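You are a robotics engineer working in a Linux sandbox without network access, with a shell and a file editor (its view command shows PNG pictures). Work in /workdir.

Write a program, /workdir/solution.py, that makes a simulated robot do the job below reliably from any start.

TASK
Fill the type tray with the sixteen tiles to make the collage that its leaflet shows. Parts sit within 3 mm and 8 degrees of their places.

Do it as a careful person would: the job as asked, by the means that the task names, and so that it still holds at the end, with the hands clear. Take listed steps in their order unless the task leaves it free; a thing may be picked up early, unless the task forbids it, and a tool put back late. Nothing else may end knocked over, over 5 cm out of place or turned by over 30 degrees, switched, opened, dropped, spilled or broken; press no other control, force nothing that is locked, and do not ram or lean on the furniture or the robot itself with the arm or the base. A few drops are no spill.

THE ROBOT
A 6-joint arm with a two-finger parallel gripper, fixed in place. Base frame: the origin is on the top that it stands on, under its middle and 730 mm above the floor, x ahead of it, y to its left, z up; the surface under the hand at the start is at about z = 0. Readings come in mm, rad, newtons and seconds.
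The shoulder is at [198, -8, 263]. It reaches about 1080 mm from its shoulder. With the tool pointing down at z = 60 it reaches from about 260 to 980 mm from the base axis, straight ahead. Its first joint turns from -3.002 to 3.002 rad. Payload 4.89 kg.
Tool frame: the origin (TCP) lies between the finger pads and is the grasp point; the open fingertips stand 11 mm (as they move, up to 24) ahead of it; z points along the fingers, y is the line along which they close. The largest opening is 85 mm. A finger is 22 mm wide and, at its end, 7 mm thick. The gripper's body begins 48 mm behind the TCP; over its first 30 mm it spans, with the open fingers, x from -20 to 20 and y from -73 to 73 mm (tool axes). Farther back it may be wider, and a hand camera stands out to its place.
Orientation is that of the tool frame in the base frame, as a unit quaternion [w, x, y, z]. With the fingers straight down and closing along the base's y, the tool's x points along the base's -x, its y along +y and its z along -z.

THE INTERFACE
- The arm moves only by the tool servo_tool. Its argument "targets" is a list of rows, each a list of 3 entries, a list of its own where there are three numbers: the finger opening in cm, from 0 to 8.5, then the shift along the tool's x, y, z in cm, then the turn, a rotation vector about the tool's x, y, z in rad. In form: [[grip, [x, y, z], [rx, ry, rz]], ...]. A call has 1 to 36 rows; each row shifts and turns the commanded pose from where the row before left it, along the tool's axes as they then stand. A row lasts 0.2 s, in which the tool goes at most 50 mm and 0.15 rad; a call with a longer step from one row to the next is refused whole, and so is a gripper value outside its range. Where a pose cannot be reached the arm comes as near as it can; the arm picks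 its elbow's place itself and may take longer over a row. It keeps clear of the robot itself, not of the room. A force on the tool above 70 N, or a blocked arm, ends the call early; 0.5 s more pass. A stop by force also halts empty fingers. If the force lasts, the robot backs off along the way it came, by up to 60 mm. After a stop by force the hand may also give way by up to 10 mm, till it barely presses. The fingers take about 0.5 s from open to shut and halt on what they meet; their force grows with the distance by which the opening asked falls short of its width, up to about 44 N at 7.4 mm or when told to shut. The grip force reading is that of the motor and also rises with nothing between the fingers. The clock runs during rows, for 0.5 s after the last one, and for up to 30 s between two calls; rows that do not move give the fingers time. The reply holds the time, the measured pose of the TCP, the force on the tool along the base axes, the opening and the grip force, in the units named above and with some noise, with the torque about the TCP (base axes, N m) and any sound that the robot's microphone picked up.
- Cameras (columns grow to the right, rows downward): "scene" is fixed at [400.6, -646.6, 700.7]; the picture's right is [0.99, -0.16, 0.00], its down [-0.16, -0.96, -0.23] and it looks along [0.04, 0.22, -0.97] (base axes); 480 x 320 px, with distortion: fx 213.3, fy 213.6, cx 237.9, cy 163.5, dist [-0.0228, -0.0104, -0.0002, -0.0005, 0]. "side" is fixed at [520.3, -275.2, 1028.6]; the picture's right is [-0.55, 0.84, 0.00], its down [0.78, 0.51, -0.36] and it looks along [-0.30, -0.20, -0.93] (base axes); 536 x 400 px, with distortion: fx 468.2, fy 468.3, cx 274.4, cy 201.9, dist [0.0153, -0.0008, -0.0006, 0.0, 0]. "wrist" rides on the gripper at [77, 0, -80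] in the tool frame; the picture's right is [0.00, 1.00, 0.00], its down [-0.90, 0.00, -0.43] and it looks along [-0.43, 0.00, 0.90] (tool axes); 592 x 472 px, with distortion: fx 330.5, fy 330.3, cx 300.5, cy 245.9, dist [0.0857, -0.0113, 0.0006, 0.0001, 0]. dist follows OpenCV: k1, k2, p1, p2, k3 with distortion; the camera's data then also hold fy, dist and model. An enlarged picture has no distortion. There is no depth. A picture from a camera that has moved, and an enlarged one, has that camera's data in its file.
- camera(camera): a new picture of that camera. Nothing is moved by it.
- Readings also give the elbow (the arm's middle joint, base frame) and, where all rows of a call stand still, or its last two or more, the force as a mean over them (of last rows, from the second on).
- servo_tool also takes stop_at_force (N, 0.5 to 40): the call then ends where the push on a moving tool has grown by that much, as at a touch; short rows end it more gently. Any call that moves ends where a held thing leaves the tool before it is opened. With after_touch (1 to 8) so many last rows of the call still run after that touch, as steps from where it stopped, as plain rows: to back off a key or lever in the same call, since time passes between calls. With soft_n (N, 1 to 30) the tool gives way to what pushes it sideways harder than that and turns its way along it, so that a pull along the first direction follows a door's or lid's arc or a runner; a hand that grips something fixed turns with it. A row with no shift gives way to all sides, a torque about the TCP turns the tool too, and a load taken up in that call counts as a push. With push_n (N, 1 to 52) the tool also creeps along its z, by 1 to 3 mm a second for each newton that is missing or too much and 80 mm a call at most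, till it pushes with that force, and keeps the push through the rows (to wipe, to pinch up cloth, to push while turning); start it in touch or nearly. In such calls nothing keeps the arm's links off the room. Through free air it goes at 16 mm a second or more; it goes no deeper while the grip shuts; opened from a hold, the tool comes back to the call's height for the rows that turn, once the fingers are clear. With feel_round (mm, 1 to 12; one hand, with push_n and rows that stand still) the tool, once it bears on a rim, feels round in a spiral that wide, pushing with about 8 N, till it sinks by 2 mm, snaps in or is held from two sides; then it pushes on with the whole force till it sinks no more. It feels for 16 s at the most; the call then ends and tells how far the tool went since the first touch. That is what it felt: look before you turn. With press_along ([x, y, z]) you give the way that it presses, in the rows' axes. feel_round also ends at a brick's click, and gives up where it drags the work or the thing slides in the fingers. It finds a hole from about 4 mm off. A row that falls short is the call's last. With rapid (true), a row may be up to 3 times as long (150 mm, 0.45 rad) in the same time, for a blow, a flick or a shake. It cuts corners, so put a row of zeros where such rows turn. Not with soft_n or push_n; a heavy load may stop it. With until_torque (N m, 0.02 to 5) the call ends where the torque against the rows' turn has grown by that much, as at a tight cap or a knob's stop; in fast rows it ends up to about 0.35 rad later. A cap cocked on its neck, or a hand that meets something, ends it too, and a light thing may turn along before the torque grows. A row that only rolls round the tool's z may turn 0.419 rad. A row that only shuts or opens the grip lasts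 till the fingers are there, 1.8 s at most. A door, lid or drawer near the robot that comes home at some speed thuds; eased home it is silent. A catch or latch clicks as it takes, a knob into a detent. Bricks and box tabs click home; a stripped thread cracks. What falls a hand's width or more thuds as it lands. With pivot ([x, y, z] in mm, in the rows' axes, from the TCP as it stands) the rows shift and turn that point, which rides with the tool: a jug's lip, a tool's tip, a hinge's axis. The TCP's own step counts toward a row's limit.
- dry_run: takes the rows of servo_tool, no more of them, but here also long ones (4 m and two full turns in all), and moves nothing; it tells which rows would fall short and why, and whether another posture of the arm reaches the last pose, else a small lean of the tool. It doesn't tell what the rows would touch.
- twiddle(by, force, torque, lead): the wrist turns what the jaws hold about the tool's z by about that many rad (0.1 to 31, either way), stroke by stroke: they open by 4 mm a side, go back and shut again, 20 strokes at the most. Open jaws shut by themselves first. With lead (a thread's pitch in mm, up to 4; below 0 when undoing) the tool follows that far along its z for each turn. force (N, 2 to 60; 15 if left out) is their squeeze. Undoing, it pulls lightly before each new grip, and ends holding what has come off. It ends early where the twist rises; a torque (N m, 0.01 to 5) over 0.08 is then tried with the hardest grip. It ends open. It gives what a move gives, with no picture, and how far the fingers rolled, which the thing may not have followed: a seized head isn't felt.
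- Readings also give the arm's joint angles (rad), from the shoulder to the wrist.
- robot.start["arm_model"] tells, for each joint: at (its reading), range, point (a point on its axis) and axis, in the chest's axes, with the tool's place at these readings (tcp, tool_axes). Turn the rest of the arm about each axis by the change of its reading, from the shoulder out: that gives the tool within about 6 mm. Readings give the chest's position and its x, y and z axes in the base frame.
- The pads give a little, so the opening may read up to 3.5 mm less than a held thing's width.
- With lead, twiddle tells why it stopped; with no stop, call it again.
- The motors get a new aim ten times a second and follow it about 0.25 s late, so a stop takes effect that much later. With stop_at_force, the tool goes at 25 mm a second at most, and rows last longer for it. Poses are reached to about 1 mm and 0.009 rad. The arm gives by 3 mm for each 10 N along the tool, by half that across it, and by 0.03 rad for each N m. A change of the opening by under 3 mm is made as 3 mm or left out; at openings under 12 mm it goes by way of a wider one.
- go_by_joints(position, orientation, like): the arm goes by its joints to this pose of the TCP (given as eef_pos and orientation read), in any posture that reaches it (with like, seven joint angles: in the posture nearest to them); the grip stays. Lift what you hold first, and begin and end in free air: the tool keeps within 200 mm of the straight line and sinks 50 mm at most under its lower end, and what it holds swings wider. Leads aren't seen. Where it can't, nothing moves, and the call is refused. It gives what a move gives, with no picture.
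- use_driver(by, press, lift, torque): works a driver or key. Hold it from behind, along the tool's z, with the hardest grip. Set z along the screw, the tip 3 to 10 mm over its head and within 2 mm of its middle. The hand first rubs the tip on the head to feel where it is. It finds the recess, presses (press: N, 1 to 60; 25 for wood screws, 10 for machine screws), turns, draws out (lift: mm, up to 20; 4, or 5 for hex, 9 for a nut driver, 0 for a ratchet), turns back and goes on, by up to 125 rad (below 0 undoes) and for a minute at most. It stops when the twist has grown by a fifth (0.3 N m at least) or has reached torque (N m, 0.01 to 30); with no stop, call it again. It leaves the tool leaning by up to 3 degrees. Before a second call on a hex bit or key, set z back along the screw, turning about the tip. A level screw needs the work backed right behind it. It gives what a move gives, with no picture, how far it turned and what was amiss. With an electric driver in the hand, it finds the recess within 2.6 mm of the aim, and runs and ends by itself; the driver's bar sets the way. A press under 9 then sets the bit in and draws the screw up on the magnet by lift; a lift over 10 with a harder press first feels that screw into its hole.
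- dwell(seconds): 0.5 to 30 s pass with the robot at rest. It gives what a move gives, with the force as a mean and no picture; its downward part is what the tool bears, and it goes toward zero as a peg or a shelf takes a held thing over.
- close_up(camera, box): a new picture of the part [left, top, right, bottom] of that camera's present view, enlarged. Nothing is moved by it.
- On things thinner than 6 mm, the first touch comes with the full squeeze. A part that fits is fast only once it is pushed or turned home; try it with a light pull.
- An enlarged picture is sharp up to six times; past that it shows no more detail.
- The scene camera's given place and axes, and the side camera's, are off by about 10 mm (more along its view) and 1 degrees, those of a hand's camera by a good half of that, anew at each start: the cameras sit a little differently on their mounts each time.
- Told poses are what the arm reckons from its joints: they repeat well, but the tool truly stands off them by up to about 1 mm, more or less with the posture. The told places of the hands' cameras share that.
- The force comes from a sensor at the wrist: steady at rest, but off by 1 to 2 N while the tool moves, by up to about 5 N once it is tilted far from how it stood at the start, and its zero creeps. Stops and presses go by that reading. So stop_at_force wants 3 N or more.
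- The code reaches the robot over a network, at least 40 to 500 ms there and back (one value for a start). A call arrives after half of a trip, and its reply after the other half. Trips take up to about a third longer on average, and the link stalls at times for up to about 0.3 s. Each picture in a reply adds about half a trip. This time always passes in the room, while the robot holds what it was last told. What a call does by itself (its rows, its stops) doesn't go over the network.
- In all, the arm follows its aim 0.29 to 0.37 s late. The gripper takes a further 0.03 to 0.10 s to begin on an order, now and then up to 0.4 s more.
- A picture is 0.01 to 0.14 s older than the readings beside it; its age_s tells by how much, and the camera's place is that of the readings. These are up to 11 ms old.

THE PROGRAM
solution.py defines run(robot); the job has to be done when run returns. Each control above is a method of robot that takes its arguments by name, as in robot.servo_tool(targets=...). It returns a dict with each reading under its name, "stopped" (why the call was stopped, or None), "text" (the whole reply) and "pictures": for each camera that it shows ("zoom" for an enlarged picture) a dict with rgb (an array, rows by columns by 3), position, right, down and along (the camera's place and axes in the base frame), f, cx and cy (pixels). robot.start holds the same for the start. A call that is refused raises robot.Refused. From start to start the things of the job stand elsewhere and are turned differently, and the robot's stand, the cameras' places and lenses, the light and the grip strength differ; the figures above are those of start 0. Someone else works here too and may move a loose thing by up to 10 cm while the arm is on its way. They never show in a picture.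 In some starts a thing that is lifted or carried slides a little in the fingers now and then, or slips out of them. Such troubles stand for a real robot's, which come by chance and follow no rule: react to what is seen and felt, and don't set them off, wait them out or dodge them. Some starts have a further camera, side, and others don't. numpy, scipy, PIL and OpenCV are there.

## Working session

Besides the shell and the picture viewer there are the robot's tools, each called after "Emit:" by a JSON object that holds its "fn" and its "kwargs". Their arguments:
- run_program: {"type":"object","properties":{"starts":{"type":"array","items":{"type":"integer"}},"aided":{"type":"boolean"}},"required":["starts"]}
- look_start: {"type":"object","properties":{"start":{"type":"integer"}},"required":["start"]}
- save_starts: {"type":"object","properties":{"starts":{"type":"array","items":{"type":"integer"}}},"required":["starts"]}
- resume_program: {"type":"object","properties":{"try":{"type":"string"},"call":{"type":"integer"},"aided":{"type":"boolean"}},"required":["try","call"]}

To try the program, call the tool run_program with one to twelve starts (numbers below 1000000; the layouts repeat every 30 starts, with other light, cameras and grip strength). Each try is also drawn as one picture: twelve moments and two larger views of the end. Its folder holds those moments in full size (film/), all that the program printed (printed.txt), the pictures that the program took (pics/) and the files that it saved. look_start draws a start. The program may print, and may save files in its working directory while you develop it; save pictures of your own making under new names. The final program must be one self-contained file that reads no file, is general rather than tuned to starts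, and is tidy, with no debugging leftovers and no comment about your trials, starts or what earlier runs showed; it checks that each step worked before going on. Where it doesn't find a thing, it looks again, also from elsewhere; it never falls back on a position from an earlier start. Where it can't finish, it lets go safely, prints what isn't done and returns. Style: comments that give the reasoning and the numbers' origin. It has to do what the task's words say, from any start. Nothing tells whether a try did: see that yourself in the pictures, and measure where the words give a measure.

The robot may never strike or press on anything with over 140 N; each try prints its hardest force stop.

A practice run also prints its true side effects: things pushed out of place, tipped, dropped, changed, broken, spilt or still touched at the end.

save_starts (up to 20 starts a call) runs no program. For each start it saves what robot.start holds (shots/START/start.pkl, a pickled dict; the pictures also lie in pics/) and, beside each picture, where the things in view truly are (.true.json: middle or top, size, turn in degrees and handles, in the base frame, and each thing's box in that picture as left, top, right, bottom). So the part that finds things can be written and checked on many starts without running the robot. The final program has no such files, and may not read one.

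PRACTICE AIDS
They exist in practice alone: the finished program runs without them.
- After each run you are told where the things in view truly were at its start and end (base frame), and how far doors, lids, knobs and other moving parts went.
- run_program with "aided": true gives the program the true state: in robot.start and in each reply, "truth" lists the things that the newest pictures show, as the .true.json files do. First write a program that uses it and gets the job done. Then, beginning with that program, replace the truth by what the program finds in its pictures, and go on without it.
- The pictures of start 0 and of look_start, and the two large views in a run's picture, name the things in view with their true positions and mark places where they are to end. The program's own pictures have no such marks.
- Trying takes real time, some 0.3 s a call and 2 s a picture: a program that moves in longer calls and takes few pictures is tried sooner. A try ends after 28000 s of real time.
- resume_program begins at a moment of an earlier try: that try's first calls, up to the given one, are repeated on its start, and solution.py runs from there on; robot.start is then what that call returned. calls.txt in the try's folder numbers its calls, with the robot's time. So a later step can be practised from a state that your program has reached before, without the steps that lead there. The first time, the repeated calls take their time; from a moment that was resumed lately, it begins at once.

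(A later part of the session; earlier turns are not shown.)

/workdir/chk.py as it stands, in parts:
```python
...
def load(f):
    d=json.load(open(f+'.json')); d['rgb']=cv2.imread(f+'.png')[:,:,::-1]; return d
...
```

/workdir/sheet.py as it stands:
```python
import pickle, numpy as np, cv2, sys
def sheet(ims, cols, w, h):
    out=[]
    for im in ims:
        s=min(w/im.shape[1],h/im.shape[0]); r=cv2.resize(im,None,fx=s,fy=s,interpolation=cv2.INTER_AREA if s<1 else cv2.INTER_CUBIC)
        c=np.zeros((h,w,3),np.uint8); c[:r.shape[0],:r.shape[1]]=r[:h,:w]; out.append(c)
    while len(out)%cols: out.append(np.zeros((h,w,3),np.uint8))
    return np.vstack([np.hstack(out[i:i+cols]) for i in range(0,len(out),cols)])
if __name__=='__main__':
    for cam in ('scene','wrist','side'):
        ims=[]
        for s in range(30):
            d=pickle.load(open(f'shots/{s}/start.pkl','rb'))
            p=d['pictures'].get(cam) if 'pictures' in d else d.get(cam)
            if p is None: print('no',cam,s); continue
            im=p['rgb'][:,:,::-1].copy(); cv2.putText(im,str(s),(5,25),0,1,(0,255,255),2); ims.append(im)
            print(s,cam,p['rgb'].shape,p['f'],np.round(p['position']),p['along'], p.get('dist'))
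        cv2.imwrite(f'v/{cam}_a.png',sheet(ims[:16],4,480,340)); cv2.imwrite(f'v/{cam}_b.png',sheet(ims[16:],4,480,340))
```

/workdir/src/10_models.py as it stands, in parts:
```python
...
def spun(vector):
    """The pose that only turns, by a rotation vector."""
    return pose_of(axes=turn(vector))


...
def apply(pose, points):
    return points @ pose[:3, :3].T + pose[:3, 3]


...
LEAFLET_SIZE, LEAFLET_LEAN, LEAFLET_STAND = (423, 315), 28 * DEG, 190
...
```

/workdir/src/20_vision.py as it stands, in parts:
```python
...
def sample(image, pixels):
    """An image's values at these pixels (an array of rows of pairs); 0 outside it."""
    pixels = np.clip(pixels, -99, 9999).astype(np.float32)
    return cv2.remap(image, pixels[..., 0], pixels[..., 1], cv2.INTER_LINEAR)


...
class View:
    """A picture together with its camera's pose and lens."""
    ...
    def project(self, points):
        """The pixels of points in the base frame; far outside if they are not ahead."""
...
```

```bash
cd /workdir && cat src/50_job.py; cat src_dev.py; cat ends.py
```

```text
# ----------------------------------------------------------- picking and placing

RELEASE = 5  # the fingers open by so much to let go; less than 3 mm isn't done reliably
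# Stiffnesses for align: a tile that is roughly as it was gripped, one that is taken to have
# kept its tilt, and one flat in its pocket.
HELD = (0.01, 0.01, 0.01, 10, 10, 10)
UNTILTED = (0.01, 0.01, 0.01, 1e3, 1e3, 10)
SEATED = (0.01, 0.01, 100, 3e4, 3e4, 3)


class Handler(Scout):
    """Taking a tile, and setting it into its pocket or down on the board."""

    def __init__(self, robot):
        super().__init__(robot)
        self.tried = []  # the tool's poses in the picks so far

    def room_cost(self, tool, opening, solids):
        """The cost of the fingers coming down to a pose: 0 with 2.5 mm to spare."""
        body = hand_balls(opening)
        room = min(clearance(moved(backed(tool, by), body), solids) for by in (0, 12, 28, STAND_OFF))
        return np.inf if room < 0.5 else 2 * max(0, 2.5 - room)

    def in_reach(self, tool, opening, solids):
        """Whether the arm is free at a pose, and at those from which it comes down to it."""
        return all(self.free(pose, solids, hand_balls(opening), 0)
                   for pose in (tool, backed(tool, STAND_OFF), shifted(tool, Z * CARRY)))

    def pick_cost(self, tool, grasp, solids):
        """The cost of a pick, and the opening for it: the wider, the more it forgives.
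        A way that was tried on this tile before costs more, so that a failure isn't repeated."""
        if clearance(moved(tool, hand_balls(grasp.width)), solids) < -1:  # as the jaws close
            return np.inf, WIDE_OPEN
        cost, opening = min((self.room_cost(tool, grasp.width + spare, solids) + price,
                             grasp.width + spare) for spare, price in ((20, 0), (12, 1), (7, 3)))
        if cost == np.inf or not self.in_reach(tool, opening, solids):
            return np.inf, opening
        return cost + 2 * sum(near(tool, earlier, 30, 25) for earlier in self.tried), opening

    def place_cost(self, tool, width, solids):
        """The cost of bringing a tile of this width to a pose, and of letting go there."""
        cost = self.room_cost(tool, width + RELEASE, solids)
        return cost if cost < np.inf and self.in_reach(tool, width, solids) else np.inf

    def direct_picks(self, tile):
        """Picks, best first, after which the tile can go straight into its pocket."""
        solids, options = self.room.solids(without=tile), []
        for grasp, spin in itertools.product(seating_grasps(tile), tile.alike()):
            slant = lean(tile.pose @ spin @ grasp.pose)
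            if slant < 65 * DEG:
                options.append((grasp.cost + 0.3 * (slant / (20 * DEG)) ** 2, (grasp, spin)))

        @functools.cache
        def seat_cost(grasp):
            return self.place_cost(self.room.tray @ tile.seat @ grasp.pose, grasp.width, solids)

        def extra(option):
            grasp, spin = option
            if seat_cost(grasp) == np.inf:
                return np.inf
            return seat_cost(grasp) + self.pick_cost(tile.pose @ spin @ grasp.pose, grasp, solids)[0]

        return cheapest_first(options, extra)

    def relay_picks(self, tile):
        """Picks, best first, to set a tile down elsewhere."""
        solids = self.room.solids(without=tile)
        options = [(grasp.cost + slant / (25 * DEG), (grasp, np.eye(4))) for grasp in relay_grasps(tile)
                   if (slant := lean(tile.pose @ grasp.pose)) < 70 * DEG]
        return cheapest_first(options, lambda option: self.pick_cost(
            tile.pose @ option[0].pose, option[0], solids)[0])

    def approach(self, tile, picks):
        """Bring the open fingers to stand off from a tile. Returns the grasp, or None."""
        solids = self.room.solids(without=tile)
        for grasp, spin in itertools.islice(picks, TRIES):
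            tool = tile.pose @ spin @ grasp.pose
            self.arm.asked = self.pick_cost(tool, grasp, solids)[1]
            if self.go(backed(tool, STAND_OFF), then=[tool, shifted(tool, Z * CARRY)]):
                tile.pose = tile.pose @ spin
                self.tried.append(tool)
                return grasp
        return None

    def take(self, tile, grasp):
        """Grip and lift a tile. It may have been moved meanwhile, so a last look comes first;
        False if that calls for another plan."""
        arm, planned = self.arm, tile.pose
        quality, pose = self.sight(tile, self.view(tile.centre(), tile.radius + 18), tile.centre(), 16)
        pose = tile.nearest(pose, planned)
        as_planned = near(pose, planned, 12, 15)
        if quality < (LIKELY if as_planned else SURE):
            raise Upset("the tile is not where it was")
        tile.pose, tool = pose, pose @ grasp.pose
        if not as_planned or self.room_cost(tool, arm.asked, self.room.solids(tile)) == np.inf:
            return False
        arm.lines((backed(tool, 36), 10))
        if not arm.lines((tool, 5), stop_at_force=5):
            # Fingertips that land on the base are less than 3 mm short, and grip all the same.
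            if gap(arm.pose, tool)[0] > 3:
                arm.lines((backed(arm.aim, STAND_OFF), 10))
                raise Upset("the fingers did not get there")
            arm.lines((backed(arm.aim, 1.5), 1))
        arm.grip(0)
        self.load, self.held, self.width = tile, inv(grasp.pose), grasp.width
        if not self.holding():
            self.let_go()
            raise Upset("the grip did not take")
        arm.lines((shifted(arm.aim, Z * 16), 5))
        return True

    def let_go(self):
        """Open a little and draw back along the fingers."""
        arm, tile = self.arm, self.load
        tile.pose, self.load = arm.pose @ self.held, None
        arm.grip(min(max(arm.opening, self.width) + RELEASE, WIDE_OPEN))
        arm.lines((backed(arm.aim, 15), 5), (backed(arm.aim, STAND_OFF), 14))

    def measure_load(self):
        """Measure how the tile sits in the fingers, where it may have slid or swung."""
        tile, tool = self.load, self.arm.pose
        expected = tool @ self.held
        view = self.view(tile.centre(expected), tile.radius + 8)
        # Colours are too rough a guide for the tilt, so it is only set free for the sharp edges.
        found = Sighting(tile, view, Sighting(tile, view, expected, ROUGH[1:], UNTILTED).pose, FINE[1:], HELD)
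        swings = [turn(tool[:3, 1] * swing * DEG) @ turn(tool[:3, 2] * roll * DEG) @ expected[:3, :3]
                  for swing in range(-60, 61, 12) for roll in (-15, 0, 15)]
        swung = seek_tile(tile, view, tile.centre(expected), 12, swings)
        if swung.quality > found.quality + 0.08:
            found = swung
        if found.quality > LIKELY:
            self.held = inv(tool) @ tile.nearest(found.pose, expected, tile.fits)
        return found.quality > LIKELY

    def over_pocket(self, height):
        """The tool's pose that has the held tile's underside this high over its pocket's rim."""
        return self.room.tray @ pose_of(Z * (POCKET_DEPTH + height)) @ self.load.seat @ inv(self.held)

    def line_up(self):
        """Hover over the pocket, and measure tray and tile from that one pose: the errors of
        the arm and of the camera's mount then cancel. False if the tile can't go in so."""
        for _ in range(4):
            if not self.go(self.over_pocket(CARRY - RIM), then=[self.over_pocket(-POCKET_DEPTH)]):
                return False
            if not self.track_tray():
                continue
            if not self.measure_load() or self.place_cost(
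                    self.over_pocket(-POCKET_DEPTH), self.width, self.room.solids(without=self.load)) == np.inf:
                return False
            if near(self.arm.pose, self.over_pocket(CARRY - RIM), 8, 6):
                return True
        return False

    def depth(self):
        """How far the held tile's underside is below the rim."""
        return -apply(inv(self.room.tray) @ self.arm.pose, self.held[:3, 3])[2]

    def lower_in(self):
        """Lower the held tile into its pocket by feel. Returns its depth at the first touch
        and in the end.

        A stop takes effect 0.25 s late, so the rows near the rim are short. Brushing a wall
        is enough for the first stop; a firmer push then takes the tile on to the floor.
        """
        arm, floor = self.arm, self.over_pocket(-POCKET_DEPTH - 0.5)
        arm.lines((self.over_pocket(30), 5), (self.over_pocket(3), 5), (floor, 1.2), stop_at_force=5)
        touch = self.depth()
        if -1.5 < touch < POCKET_DEPTH - 2:
            arm.lines((floor, 1.2), stop_at_force=12)
        self.check_load()
        return touch, self.depth()

    def seat(self):
        """Set the held tile into its pocket. False, still holding it, if it won't go in.
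        After two misses the tray is found anew, and the aim shifts by the play to each side."""
        for misses, aside in enumerate((0 * X, 0 * X, 0 * X, X, -X, Y, -Y)):
            if misses == 2:
                self.find_tray_again()
            if not self.line_up():
                return False
            self.held = pose_of(aside * 0.6 * TILE_PLAY) @ self.held
            touch, depth = self.lower_in()
            if depth > POCKET_DEPTH - 2.3:  # the held tile's height is measured to 2 mm
                self.let_go()
                return True
            self.arm.lines((shifted(self.arm.aim, Z * (depth + 12)), 4))
            if depth > max(touch + 1.2, 1.5):
                return False  # it gave way by swinging in the fingers, and needs a new grip
        return False

    def set_down(self):
        """Set the held tile down on a free spot, as upright as the hand can get it.

        Let go within 35 degrees of upright, a tile rights itself. If that is out of reach it
        is laid on its side with its ornament towards the robot, for another turn.
        """
        tile, arm = self.load, self.arm
        solids, options = self.room.solids(without=tile), []
        hinge = unit(np.cross(self.held[:3, 2], -Z) + 1e-3 * Y) @ self.held[:3, :3]  # in the tile's frame
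        for k, spot in enumerate(self.room.free_spots(tile)):
            for tip, heading in itertools.product((0, 12, 25, 35, 95, 120, 150), range(0, 360, 30)):
                pose = spun(Z * heading * DEG) @ spun(-hinge * tip * DEG)
                lowest = apply(pose, tile.points)[:, 2].min()
                pose = shifted(pose, spot - tile.centre(pose) * (1, 1, 0) - Z * lowest)
                away = pose[:3, 2] @ unit(spot) if tip > 90 else 0
                tool = pose @ inv(self.held)
                options.append((k / 2 + tip / 6 + lean(tool) / (30 * DEG) + 3 * away
                                + gap(tool, arm.pose)[1] / 6, tool))
        places = cheapest_first(options, lambda tool: self.place_cost(tool, self.width, solids))
        for tool in itertools.islice(places, TRIES):
            if self.go(shifted(tool, Z * 45), then=[tool, backed(tool, STAND_OFF)]):
                arm.lines((shifted(tool, Z * 8), 5), (shifted(tool, -Z * 6), 1.5), stop_at_force=4)
                self.let_go()
                return
        raise Stuck(f"there is no place to set the {tile.name} tile down")


# ----------------------------------------------------------------------- the job

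PLAIN_LEAD = 0.07  # a lead in a Sighting's agreement that is about twice its scatter


class Job(Handler):
    """The tiles one after another, with what it takes when a step doesn't work."""

    def seating(self, tile, view):
        """How much better a view agrees with the tile sitting as in the leaflet than with any
        way in which it can be turned wrongly or hang on the rim; below 0 if worse."""
        seat, sunk = self.room.tray @ tile.seat, tile.sunk()
        found, *rivals = turned_ways(sunk, view, seat, SEATED)
        if found.quality < LIKELY or not near(found.pose, seat, 2, 4):
            return -PLAIN_LEAD
        rivals += [Sighting(sunk, view, seat @ pose, FINE, SEATED) for pose in tile.hung()]
        return found.agreement - max(rival.agreement for rival in rivals)

    def confirm(self, tile, from_here=False):
        """Look whether a tile sits: from where the hand is, if asked, and then from further
        sides until the case is plain. From one side a tilt can hide behind the rise it causes."""
        point = apply(self.room.tray @ tile.seat, tile.middle)
        lead = self.seating(tile, self.view(point, tile.radius + 10)) if from_here else 0
        for heading in (-90, 180, 0):
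            slant = self.room.tray[:2, :2] @ polar(18, heading * DEG)
            if (-2.5 * PLAIN_LEAD < lead < PLAIN_LEAD and self.look_from(point, 200, slant, off_axis=18)
                    and self.track_tray()):
                point = apply(self.room.tray @ tile.seat, tile.middle)
                lead += self.seating(tile, self.view(point, tile.radius + 10))
        tile.seated = lead > 0
        if tile.seated:
            tile.pose = self.room.tray @ tile.seat

    def relay(self, tile):
        """Move a tile to a free spot and look how it lies there. False if it can't be taken."""
        grasp = self.approach(tile, self.relay_picks(tile))
        if grasp and self.take(tile, grasp):
            self.arm.lines((self.raised(self.arm.aim, self.body(), CARRY), 15))
            self.check_load()
            self.measure_load()
            self.set_down()
            self.inspect(tile)
        return grasp is not None

    def make_room(self, tile, attempt):
        """No grasp suits a tile. Look again, and every other time move its nearest neighbour."""
        others = [other for other in self.room.others(tile) if not other.seated]
        for other in sorted(others, key=lambda other: norm(other.centre() - tile.centre()))[:3 * (attempt % 2)]:
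            if norm(other.centre() - tile.centre()) < 130 and self.relay(other):
                break
        self.inspect(tile, attempt)

    def recover(self, tile, attempt, thorough):
        """After an upset: set down what is still held, and find out anew how things lie."""
        fallen = None
        if self.load is not None and self.holding():
            self.set_down()
        elif self.load is not None:
            fallen, self.load = self.load, None
            self.arm.grip(self.width + RELEASE)
            self.find_tile(fallen, np.append(self.arm.pose[:2, 3], RIM))
        if thorough:
            self.find_tray_again()
            self.survey(attempt)
        if tile is not fallen:
            self.inspect(tile, attempt)

    def step(self, tile, attempt):
        """Do the next thing that brings a tile nearer to its pocket."""
        if tile.pose is None:
            self.find_tile(tile)
        seat = self.room.tray @ tile.seat
        if near(tile.nearest(tile.pose, seat), seat, 4, 6) and attempt % 3 != 2:
            self.confirm(tile)
            if tile.seated:
                return
        grasp = self.approach(tile, self.direct_picks(tile))
        if grasp is None:
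            if not self.relay(tile):
                self.make_room(tile, attempt)
        elif self.take(tile, grasp):
            if self.seat():
                self.confirm(tile, from_here=True)
            else:
                self.set_down()
                self.find_tray_again()  # the push on its rim may have shifted it
            if not tile.seated:
                self.inspect(tile, attempt)

    def fit_in(self, tile):
        """Get one tile into its pocket, with as many new looks and grips as it takes."""
        upsets, pending = 0, False
        for attempt in range(16):
            if tile.seated:
                return
            try:
                if pending:
                    self.recover(tile, attempt, thorough=upsets % 4 == 3)
                    pending = False
                self.step(tile, attempt)
            except Upset:
                upsets, pending = upsets + 1, True
        if not tile.seated:
            raise Stuck(f"the {tile.name} tile does not get into its pocket")

    def review(self):
        """Look over the full tray, half by half; a tile in doubt gets a look of its own."""
        room, doubtful = self.room, list(self.room.tiles)
        self.find_tray_again()
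        for side in (1, -1):
            point = apply(room.tray, X * side * 58)
            if self.look_from(point, 260, room.tray[:2, :2] @ (-side * 20, -10), off_axis=15):
                view = self.view(point, 82)
                doubtful = [tile for tile in doubtful
                            if tile.pocket[0] * side < 0 or self.seating(tile, view) < PLAIN_LEAD]
        for tile in doubtful:
            if tile.seated:
                self.confirm(tile)

    def work(self):
        """Fill the tray in the leaflet's order. A tile that defies this is left for a later
        round, when its neighbours are out of the way."""
        self.find_room()
        for attempt in range(3):  # a tile that isn't known of would be in danger from the hand
            self.survey(attempt)
            if all(tile.pose is not None for tile in self.room.tiles):
                break
        for _ in range(3):
            for tile in self.room.tiles:
                try:
                    self.fit_in(tile)
                except Stuck as reason:
                    print(f"Left for later: {reason}.")
                    self.empty_hand()
            self.review()
            if all(tile.seated for tile in self.room.tiles):
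                return

    def empty_hand(self):
        """Put down what is held: on a free spot or, failing that, gently where the hand is."""
        arm = self.arm
        if self.load is not None and self.holding():
            try:
                self.set_down()
            except (Stuck, Upset):
                arm.lines((shifted(arm.aim, -Z * arm.aim[2, 3]), 3), stop_at_force=4)
        if self.load is not None:
            self.let_go()

    def stand_clear(self):
        """Leave nothing in the hand, and the hand well above everything."""
        arm = self.arm
        self.empty_hand()
        arm.lines((self.raised(arm.aim, self.body(), CARRY + 70), 20))
        arm.grip(WIDE_OPEN)


def run(robot):
    job = Job(robot)
    try:
        job.work()
    except (Stuck, Upset, robot.Refused) as reason:
        print(f"Stopped: {reason}.")
    job.stand_clear()
    left = [tile.name for tile in job.room.tiles if not tile.seated]
    print("Not in the tray: " + ", ".join(left) if left else "All sixteen tiles sit in the tray.")


# ======================= DEV WRAPPER (not part of the final file) =======================
import pickle as _pk, time as _tm, traceback as _tb, os as _os
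np.set_printoptions(precision=2, suppress=True, linewidth=200)
_LOG = open('log.txt', 'w'); _REC = []; _J = {}
def _log(*a): print(*a, file=_LOG, flush=True)
def _p(M):
    return 'None' if M is None else f"[{M[0,3]:.1f} {M[1,3]:.1f} {M[2,3]:.1f} y{np.arctan2(M[1,0],M[0,0])/DEG:.1f} t{min(tilt(M),np.pi-tilt(M) if M[2,2]<-.4 else 9)/DEG:.1f}]"
def _wrap(cls, name, fmt=None, pre=None):
    f = getattr(cls, name)
    def g(self, *a, **k):
        st = pre(self, *a, **k) if pre else None
        try: r = f(self, *a, **k)
        except (Upset, Stuck) as e:
            if not getattr(e, 'seen', 0): _log(f'!! {name}: {type(e).__name__} {e}'); e.seen = 1
            raise
        t = fmt(self, r, st, *a, **k) if fmt else str(r)
        if t: _log(f'{_J.get("t",0):.0f} {name} {t}')
        return r
    setattr(cls, name, g)
_read = Arm.read
def _rd(self, reply):
    _J['t'] = reply['time']; _J['f'] = np.array(reply['wrist_force'])
    if reply['stopped'] and 'as much as was asked' not in str(reply['stopped']): _log('   stopped:', str(reply['stopped'])[:150])
    if 'out of reach' in reply['text']: _log('   stopped: short', reply['text'].split('out of reach')[1][:150].split(chr(10))[0])
    return _read(self, reply)
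Arm.read = _rd
_view = Robot.view
def _vw(self, point=None, radius=None):
    v = _view(self, point, radius); _J['n'] = _J.get('n', 0) + 1
    import inspect
    who = inspect.stack()[1].function
    if who == 'tray_view': who = {'track_tray': 'line_up'}.get(inspect.stack()[2].function, 'find_tray_again')
    rec = dict(n=_J['n'], who=who, pic=dict(rgb=v.rgb, position=v.eye, right=v.pose[:3,0], down=v.pose[:3,1], along=v.pose[:3,2], f=v.focus[0], fy=v.focus[1], cx=v.centre[0]+.5, cy=v.centre[1]+.5, dist=v.lens),
               tool=self.arm.pose, mount=self.mount, white=self.white, opening=self.arm.opening, load=self.load and self.load.name, held=self.held, point=point, cur=_J.get('cur'),
               board=self.room.board, leaflet=self.room.leaflet, tray=self.room.tray, tiles={t.name: (t.pose, t.seated) for t in self.room.tiles})
    _os.makedirs('rec', exist_ok=True); _pk.dump(rec, open(f'rec/{_J["n"]:03d}.pkl', 'wb'))
    return v
Robot.view = _vw
_S = Sighting.__init__
_wrap(Arm, 'reaches', lambda s, r, st, poses, then=(): '' if r else 'NO ' + _p(poses[-1]) + f' {s.solve(poses[-1])}')
_wrap(Robot, 'route', lambda s, r, st, goal, d: '' if r or not d else 'NO ' + _p(goal))
_wrap(Robot, 'look_from', lambda s, r, st, point, *a, **k: '' if r else f'NO {point}')
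_wrap(Scout, 'find_room', lambda s, r, st: f'board {_p(s.room.board)} leaflet {_p(inv(s.room.board)@s.room.leaflet)} tray {_p(s.room.tray)} white {s.white} mount {(inv(TOLD_MOUNT)@s.mount)[:3,3]} {turn_vector(inv(TOLD_MOUNT)@s.mount)*1000}')
_wrap(Scout, 'calibrate_camera')
_wrap(Scout, 'track_tray', lambda s, r, st: f'#{_J["n"]} {r} {_p(s.room.tray)} sup {_J["sup"]:.2f}')
_wrap(Scout, 'find_tray_again', lambda s, r, st: f'#{_J["n"]} {_p(s.room.tray)} sup {_J["sup"]:.2f}')
_wrap(Robot, 'back_out', lambda s, r, st: 'True' if r else '')
_ft = fit_tray
def fit_tray(*a):
    r = _ft(*a); _J['sup'] = r[1]
    if _J.get('cur') is None: _log('   fit_tray', _J['n'], _p(r[0]), round(r[1], 2))
    return r
_wrap(Scout, 'sight', lambda s, r, st, tile, *a: f'#{_J["n"]} {tile.name} q {r[0]:.2f} {_p(r[1])}' + ('' if _J.get('cur') else ' (first)'))
_wrap(Scout, 'survey', lambda s, r, st, *a: 'missing ' + str([t.name for t in s.room.tiles if t.pose is None]) + (_pk.dump({t.name: t.pose for t in s.room.tiles}, open('survey.pkl', 'wb')) or '' if not _os.path.exists('survey.pkl') else ''))
_wrap(Scout, 'verify', lambda s, r, st, tile, *a: f'{tile.name} {r}')
_wrap(Scout, 'find_tile', lambda s, r, st, tile, *a: f'{tile.name} {_p(tile.pose)}')
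def _Si(self, *a, **k): _S(self, *a, **k); _J.setdefault('ss', []).append(self)
Sighting.__init__ = _Si
def _q(s): return f'q{s.quality:.2f}(s{s.support:.2f} b{s.base:.2f} t{s.top:.2f} x{s.spill:.2f})'
def _clr(*a, **k): _J['ss'] = []
def _d(a, b): d = inv(a) @ b; return f'{d[:3,3]} {turn_vector(d)/DEG}'
_wrap(Handler, 'approach', lambda s, r, st, tile, picks: 'None' if r is None else f'{tile.name} cost {r.cost:.1f} w {r.width:.0f} tip {lean(r.pose)/DEG:.0f} spare {s.arm.asked-r.width:.0f} lean {lean(s.arm.pose)/DEG:.0f}')
_wrap(Handler, 'take', lambda s, r, st, tile, g: f'{r} ' + (f'w {s.width:.1f} open {s.arm.opening:.1f}' if r else ''))
_wrap(Handler, 'measure_load', lambda s, r, st: f'#{_J["n"]} {r} {_q(_J["ss"][1])} ' + (f'best {max(x.quality for x in _J["ss"][2:]):.2f} ') + f'd {_d(st, s.held)}', lambda s: _clr() or s.held)
def _rel(s): return _d(s.room.tray @ s.load.seat, s.arm.pose @ s.held)
def _dep(s, r, st): _J.setdefault('dep', []).append(round(r, 1)); return ''
_wrap(Handler, 'depth', _dep)
_wrap(Handler, 'lower_in', lambda s, r, st: f'{r[1]>7.7} first {_J["dep"][0]} {_rel(s)} F {_J["f"]}', lambda s: _J.update(dep=[]))
_wrap(Job, 'seating', lambda s, r, st, tile, v: f'#{_J["n"]} {tile.name} {r>=PLAIN_LEAD} lead {r:.2f} {_q(_J["ss"][0])} {_d(s.room.tray@tile.seat, _J["ss"][0].pose)[:22]}', _clr)
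_wrap(Job, 'confirm', lambda s, r, st, tile, **k: '' if tile.seated else f'{tile.name} False')
_wrap(Handler, 'set_down', lambda s, r, st: f'{st.name} {_p(st.pose)}', lambda s: s.load)
_ERR = open('err.txt', 'w'); _fo = Arm.follow
def _follow(self, poses, **k):
    r = _fo(self, poses, **k); print(int(r), len(poses), *(self.pose - poses[-1])[:3, 3].round(2), *(turn_vector(self.pose @ inv(poses[-1])) / DEG).round(2), file=_ERR, flush=True); return r
Arm.follow = _follow
def _pre_fit(s, tile): _J['cur'] = tile.name; _log('==', tile.name, _p(tile.pose))
_wrap(Job, 'fit_in', lambda s, r, st, tile: f'{tile.name} seated={tile.seated}', _pre_fit)
exec(_EXTRA)
_run = run
def run(robot):
    t0 = _tm.time()
    try: _run(robot)
    except Exception: _log(_tb.format_exc()); print(_tb.format_exc()[-600:])
    print(f'real {_tm.time()-t0:.0f}s cpu {_tm.process_time():.0f}s robot {_J["t"]:.0f}s pics {_J.get("n")}')
# ends.py RUN: the last close view of the tray's right half (star, nut, pink bobbin) in each try
import sys,glob,json,cv2,numpy as np,pickle
from sheet import sheet
ims=[]
for d in sorted(glob.glob(f'/workdir/runs/{int(sys.argv[1]):03d}_start*')):
    fs=[f for f in sorted(glob.glob(d+'/rec/*.pkl'))[-14:] if pickle.load(open(f,'rb'))['who']=='review']
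    im=pickle.load(open(fs[-2],'rb'))['pic']['rgb'][:,:,::-1].copy()
    cv2.putText(im,d.split('_')[-1],(5,30),0,1,(0,255,255),2); ims.append(im)
cv2.imwrite('/workdir/v/a.png',sheet(ims,4,444,357))
```

```bash
cd /workdir && awk 'length>108 {print FILENAME": "FNR": "length}' src/*.py; python -m pyflakes --version 2>&1 | head -1; ls runs | tail -40 | tr '\n' ' '; ls shots | tr '\n' ' '; cat t_leaf.py | head -40; cat sheet.py; df -h /workdir | tail -1
```

```text
src/40_job.py: 241: 110
src/50_job.py: 125: 110
src/50_job.py: 148: 112
src/50_job.py: 265: 112
python3.13: No module named pyflakes
013_start12 013_start13 013_start3 013_start4 013_start6 013_start7 013_start8 013_start9 014_start13 014_start14 014_start15 014_start16 014_start17 014_start18 014_start19 014_start21 014_start22 015_start15 016_start15 017_start15 017_start23 017_start24 017_start25 017_start26 017_start27 017_start28 017_start29 018_start28 019_start30 019_start31 019_start32 019_start35 019_start42 019_start43 019_start45 019_start50 019_start52 019_start54 019_start57 019_start58 0 1 10 11 12 13 14 15 16 17 18 19 2 20 21 22 23 24 25 26 27 28 29 3 4 5 6 7 8 9 from rv import *
ims=[]
for r in sys.argv[1:]:
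    d,v=rec(r,1); d2,_=rec(r,15); room=d2['room']; v.pose=d['tool']@d2['mount']
    L,_=find_leaflet(v,room.board)
    print(r,(inv(room.board)@L)[:3,3],_)
    e=Edges(); top=np.array([0,*polar(LEAFLET_SIZE[1],np.pi/2-LEAFLET_LEAN)])
    for s in(-1,1):
        p=X*s*LEAFLET_SIZE[0]/2; e.add_line(p,p+top,X,None,spacing=6); e.add_line(p,p+Y*LEAFLET_STAND,X,None,spacing=6)
    e.add_line(-X*LEAFLET_SIZE[0]/2,X*LEAFLET_SIZE[0]/2,X,None,spacing=6)
    im=draw(v,[(e,L,(0,255,0))],r)[:240]; ims.append(cv2.resize(im,None,fx=1.5,fy=1.5))
cv2.imwrite('v/a.png',sheet(ims,2,888,360))
import pickle, numpy as np, cv2, sys
def sheet(ims, cols, w, h):
    out=[]
    for im in ims:
        s=min(w/im.shape[1],h/im.shape[0]); r=cv2.resize(im,None,fx=s,fy=s,interpolation=cv2.INTER_AREA if s<1 else cv2.INTER_CUBIC)
        c=np.zeros((h,w,3),np.uint8); c[:r.shape[0],:r.shape[1]]=r[:h,:w]; out.append(c)
    while len(out)%cols: out.append(np.zeros((h,w,3),np.uint8))
    return np.vstack([np.hstack(out[i:i+cols]) for i in range(0,len(out),cols)])
if __name__=='__main__':
    for cam in ('scene','wrist','side'):
        ims=[]
        for s in range(30):
            d=pickle.load(open(f'shots/{s}/start.pkl','rb'))
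            p=d['pictures'].get(cam) if 'pictures' in d else d.get(cam)
            if p is None: print('no',cam,s); continue
            im=p['rgb'][:,:,::-1].copy(); cv2.putText(im,str(s),(5,25),0,1,(0,255,255),2); ims.append(im)
            print(s,cam,p['rgb'].shape,p['f'],np.round(p['position']),p['along'], p.get('dist'))
        cv2.imwrite(f'v/{cam}_a.png',sheet(ims[:16],4,480,340)); cv2.imwrite(f'v/{cam}_b.png',sheet(ims[16:],4,480,340))
/dev/vda        252G  7.0G   75G   9% /
```

```bash
cd /workdir && ls runs/019_start30 | head -30; ls runs/019_start30/pics | tail -8; head -c 1500 runs/019_start30/calls.txt; echo; tail -5 runs/019_start30/calls.txt | cut -c1-300; cat summ.py
```

```text
calls.txt
err.txt
film
film.png
log.txt
pics
printed.txt
rec
solution.py
survey.pkl
405_wrist.json
405_wrist.png
406_zoom.json
406_zoom.png
409_wrist.json
409_wrist.png
410_zoom.json
410_zoom.png
1 0.6 s dry_run
2 7.7 s servo_tool
3 7.9 s camera
4 9.7 s dry_run
5 13.0 s servo_tool
6 13.3 s camera
7 13.9 s dry_run
8 17.9 s servo_tool
9 18.1 s camera
10 19.0 s dry_run
11 22.7 s servo_tool
12 22.9 s camera
13 23.7 s dry_run
14 28.5 s servo_tool
15 28.7 s camera
16 29.6 s dry_run
17 32.5 s servo_tool
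18 32.7 s camera
19 33.5 s dry_run
20 37.1 s servo_tool
21 37.3 s camera
22 38.1 s dry_run
23 41.7 s servo_tool
24 41.9 s camera
25 42.8 s dry_run
26 47.9 s servo_tool
27 48.1 s camera
28 49.9 s dry_run
29 54.3 s servo_tool
30 54.5 s close_up
31 55.0 s dry_run
32 58.3 s servo_tool
33 58.5 s close_up
34 59.0 s dry_run
35 62.3 s servo_tool
36 62.5 s close_up
37 63.0 s dry_run
38 66.3 s servo_tool
39 66.6 s close_up
40 67.0 s dry_run
41 70.3 s servo_tool
42 70.6 s close_up
43 71.0 s dry_run
44 74.4 s servo_tool
45 74.6 s close_up
46 75.0 s dry_run
47 78.4 s servo_tool
48 78.6 s close_up
49 79.0 s dry_run
50 82.4 s servo_tool
51 82.6 s close_up
52 99.5 s dry_run
53 106.1 s servo_tool
54 106.3 s close_up
55 108.8 s servo_tool
56 111.6 s servo_tool
57 113.3 s servo_tool
58 115.2 s servo_tool
59 115.6 s dry_run
60 119.3 s servo_tool
61 119.5 s camera
62 120.0 s close_up
63 126.3 s servo_tool
64 128.0 s servo_tool
65 130.4 s servo_tool
66 130.6 s close_up
67 132.2 s dry_run
68 136.4 s servo_tool
69 136.6 s close_up
70 139.2 s servo_tool
71 141.9 s servo_tool
72 143.8 s servo_tool
73 145.8 s servo_tool
74 146.1 s dry_run
75 147.9 s servo_tool
76 149.7 s servo_tool
77 150.1 s dry_run
7
361 745.9 s servo_tool
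362 746.2 s camera
363 746.6 s close_up
364 748.8 s servo_tool
365 750.7 s servo_tool
import sys,glob,re,numpy as np
for d in sorted(sum((glob.glob(f'/workdir/runs/{int(a.split("_")[0]):03d}_start'+(a.split('_')[1] if '_' in a else '*')) for a in sys.argv[1:]),[])):
    L=open(d+'/log.txt').read().split('\n'); out=[]; cur=''; Q={'first':{},'sight':[],'load':[],'sits':[],'tray':[]}; no=0; firm=0; star=[]
    for l in L:
        w=l.split()
        if len(w)<2: continue
        if w[0]=='==': cur=w[1]+' '+w[2]; continue
        if 'NO' in w:
            no+=1
            if w[1]=='look_from': out.append('look NO '+''.join(w[3:]))
            continue
        if w[1]=='sight':
            q=float(w[6]); n=w[3]+' '+w[4]
            if '(first)' in l: Q['first'][n]=max(q,Q['first'].get(n,0))
            else:
                Q['sight'].append((q,n,w[2]))
        elif w[1]=='measure_load':
            Q['load'].append((float(re.search(r'q([\d.]+)',l)[1]),cur,w[2]))
            v=np.array(re.findall(r'-?\d+\.\d*',l.split(' d ')[1]),float)
            if abs(v[:3]).max()>3 or abs(v[3:6]).max()>5 or 'False' in l: out.append(f'{w[0]} {cur} slid {w[2]} {w[3]} {v.round(0)}')
        elif w[1]=='seating':
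            Q['sits'].append((float(re.search(r' q([\d.]+)',l)[1]),w[3]+' '+w[4],w[2])); star.append(float(w[7]))
            if float(w[7])<0.03: out.append(' '.join(w[2:5]+w[6:9]))
        elif w[1]=='track_tray':
            Q['tray'].append((float(w[-1]),'',w[2]))
            if 'False' in l: out.append(l[:90])
        elif w[1]=='lower_in':
            firm+=float(w[4])<7
            if 'False' in l: out.append(cur+' '+l[:90])
        elif w[1]=='approach':
            if 'None' in l: out.append(f'{w[0]} {cur} None')
            elif 'cost' in l and (int(w[9])>30 or float(w[5])>6): out.append(' '.join(w[:1]+w[2:]))
        elif w[0]=='!!' or w[0]=='stopped:' or w[1] in('set_down','find_tile') or 'False' in l or 'Error' in l or (w[1]=='survey' and '[]' not in l): out.append(l[:100].strip())
    f=lambda a:' '.join(f'{q:.2f}{n and "("+n+")"}{k}' for q,n,k in sorted(a)[:1])
    print('##',d.split('/')[-1],'no',no,'firm',firm,'| first',f([(q,n,'') for n,q in Q['first'].items()]),'| sight',f([s for s in Q['sight'] if s[0]>.3]),'| load',f(Q['load']),'| sits',f(Q['sits']),'| tray',f(Q['tray']),'| doubts',sum(x<.07 for x in star))
    if out: print('    '+' ; '.join(out[:40]))
```

```bash
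cd /workdir && cat rv.py | head -50; cat > t_leaf3.py <<'E'
from rv import *
import glob
ims=[]; seen={}
for d in sorted(glob.glob('runs/01[2-9]_start*')):
    s=int(d.split('start')[1])
    if os.path.exists(d+'/rec/015.pkl'): seen[s%30]=d
print(sorted(seen))
for k in sorted(seen):
    d=seen[k]
    a=pickle.load(open(d+'/rec/001.pkl','rb')); b=pickle.load(open(d+'/rec/015.pkl','rb'))
    v=View(a['pic'],a['tool']@b['mount'])
    sh=b['leaflet']@spun(X*(np.pi/2-LEAFLET_LEAN))
    xs,ys=np.meshgrid(np.arange(-215,215,1.0),np.arange(200,-5,-1.0))
    im=sample(v.rgb,v.project(apply(sh,np.dstack([xs,ys,0*xs]))))[:,:,::-1].copy()
    cv2.putText(im,str(k),(5,25),0,0.8,(0,0,255),2); ims.append(im)
cv2.imwrite('v/a.png',sheet(ims,4,430,205))
E
python t_leaf3.py
```

```text
import pickle,time,glob,json,sys,os
exec(''.join(open(f).read() for f in sorted(glob.glob('/workdir/src/*.py'))))
from sheet import sheet
np.set_printoptions(precision=2,suppress=True,linewidth=190)
def rundir(r):
    r=str(r).split('_'); return glob.glob(f'/workdir/runs/{int(r[0]):03d}_start'+(r[1] if len(r)>1 else '*'))[0]
def rec(r,n):
    d=pickle.load(open(f'{rundir(r)}/rec/{int(n):03d}.pkl','rb')); v=View(d['pic'],None,d['white'])
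    for low,high in finger_boxes(d['opening']): v.cover(apply(backed(d['tool'],2),skin(low,high,15)),1.0)
    room=Room(); room.board,room.leaflet,room.tray=d['board'],d['leaflet'],d['tray']
    for t in room.tiles: t.pose,t.seated=d['tiles'][t.name]
    d['T']={t.name:t for t in room.tiles}; d['room']=room
    return d,v
FINGER_SLACK=globals().get('FINGER_SLACK',2)
def draw(v,items=(),text='',mask=True):
    im=v.rgb[:,:,::-1].copy()
    if mask:
        c,_=cv2.findContours((v.open==0).astype(np.uint8),cv2.RETR_LIST,cv2.CHAIN_APPROX_NONE); cv2.drawContours(im,c,-1,(255,0,255),1)
    for edges,pose,col in items:
        if not edges.rows: continue
        for x,y in v.project(apply(pose,edges.arrays()[0])): cv2.circle(im,(int(round(x*4)),int(round(y*4))),4,col,-1,cv2.LINE_AA,2)
    cv2.putText(im,text,(5,20),0,.6,(0,255,255),2); return im
def dd(a,b): d=inv(a)@b; return f'{d[:3,3]} {turn_vector(d)/DEG}'
if __name__=='__main__':
    ims=[]
    for n in sys.argv[2:]:
        d,v=rec(sys.argv[1],n); items=[]
        if d['who']=='measure_load':
            nxt=rec(sys.argv[1],int(n)+1)[0]; t=d['T'][d['load']]; P=d['tool']@nxt['held']; items=[(tile_edges(t,v,P),P,(0,255,0))]
        elif d['who'] in('take','inspect','confirm') and os.path.exists(f'{rundir(sys.argv[1])}/rec/{int(n)+1:03d}.pkl'):
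            t=d['T'][d['cur']]; P=rec(sys.argv[1],int(n)+1)[0]['T'][t.name].pose
            if P is not None: items=[(tile_edges(t,v,P),P,(0,255,0))]
        elif d['who']=='line_up':
            P=rec(sys.argv[1],int(n)+1)[0]['tray']; items=[(tray_edges(d['room'].tiles,v,P),P,(0,255,0))]
        ims.append(draw(v,items,f"{n} {d['who']} {d['cur']}"))
    c=min(3,len(ims)); cv2.imwrite('/workdir/v/a.png',sheet(ims,c,592,476))
[0, 1, 2, 3, 4, 5, 6, 7, 8, 9, 10, 11, 12, 13, 14, 15, 16, 17, 18, 19, 20, 21, 22, 23, 24, 25, 26, 27, 28, 29]
```

View /workdir/v/a.png

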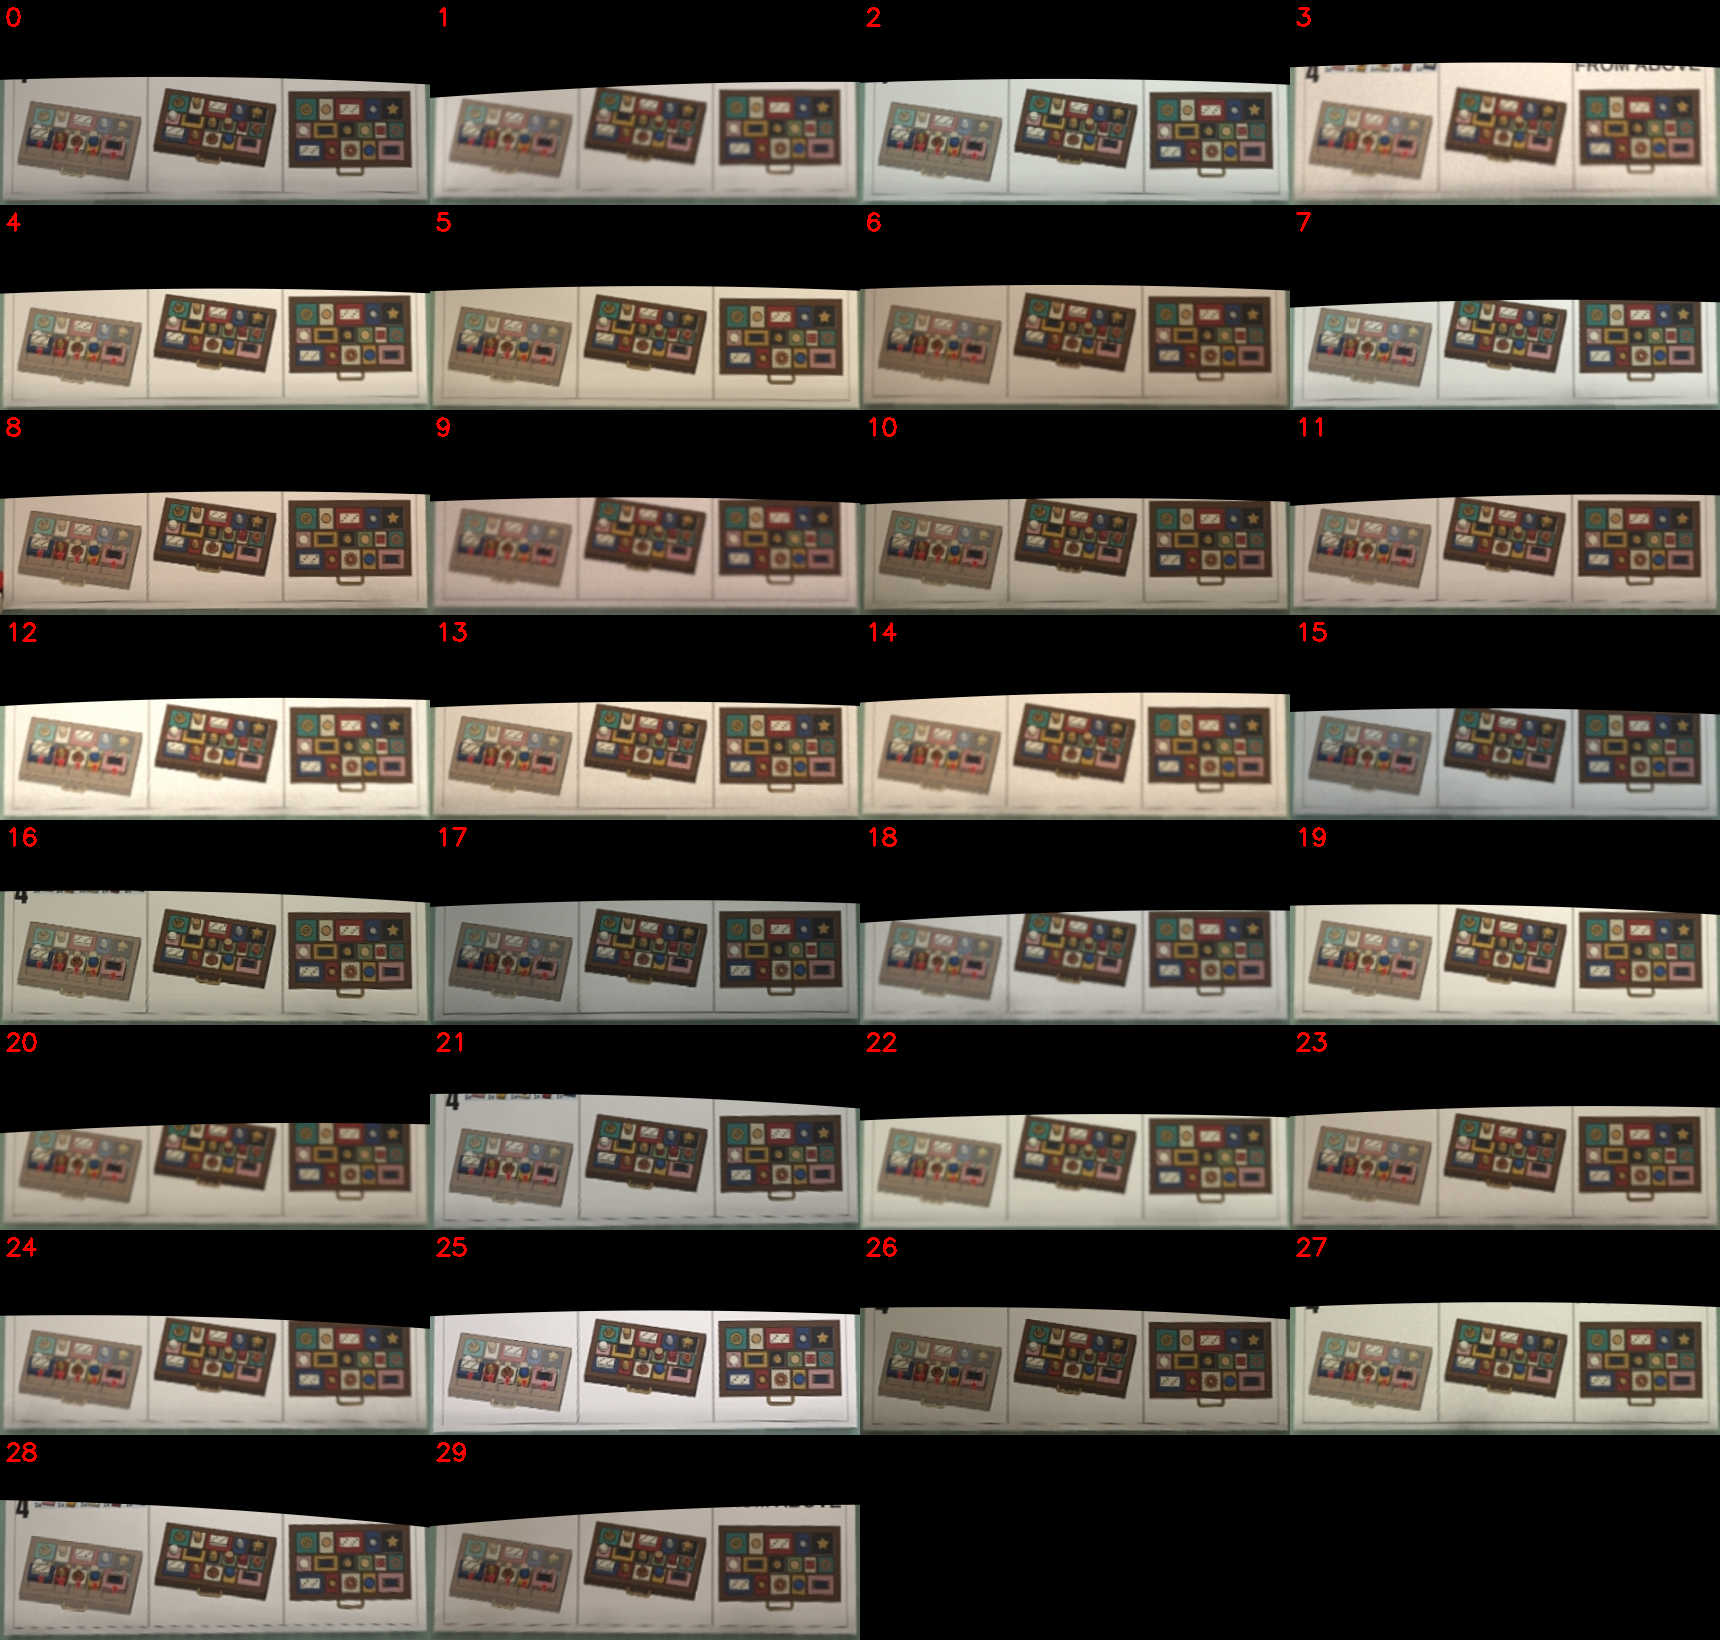

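```bash
cd /workdir && python - <<'E'
from rv import *
ims=[]
for r in ['019_start30','019_start35','019_start45']:
    fs=sorted(glob.glob(f'runs/{r}/pics/*_zoom.png'))
    recs=[f for f in sorted(glob.glob(f'runs/{r}/rec/*.pkl'))[-14:] if pickle.load(open(f,'rb'))['who']=='review']
    for f in recs[-2:][::-1]: ims.append(pickle.load(open(f,'rb'))['pic']['rgb'][:,:,::-1].copy())
cv2.imwrite('v/a.png',sheet(ims,2,740,590))
E
ls v | head -50; ls pics | head
```

```text
a.png
b.png
c.png
cache.pkl
leaf.png
scene_a.png
scene_b.png
side_a.png
side_b.png
wrist_a.png
wrist_b.png
```

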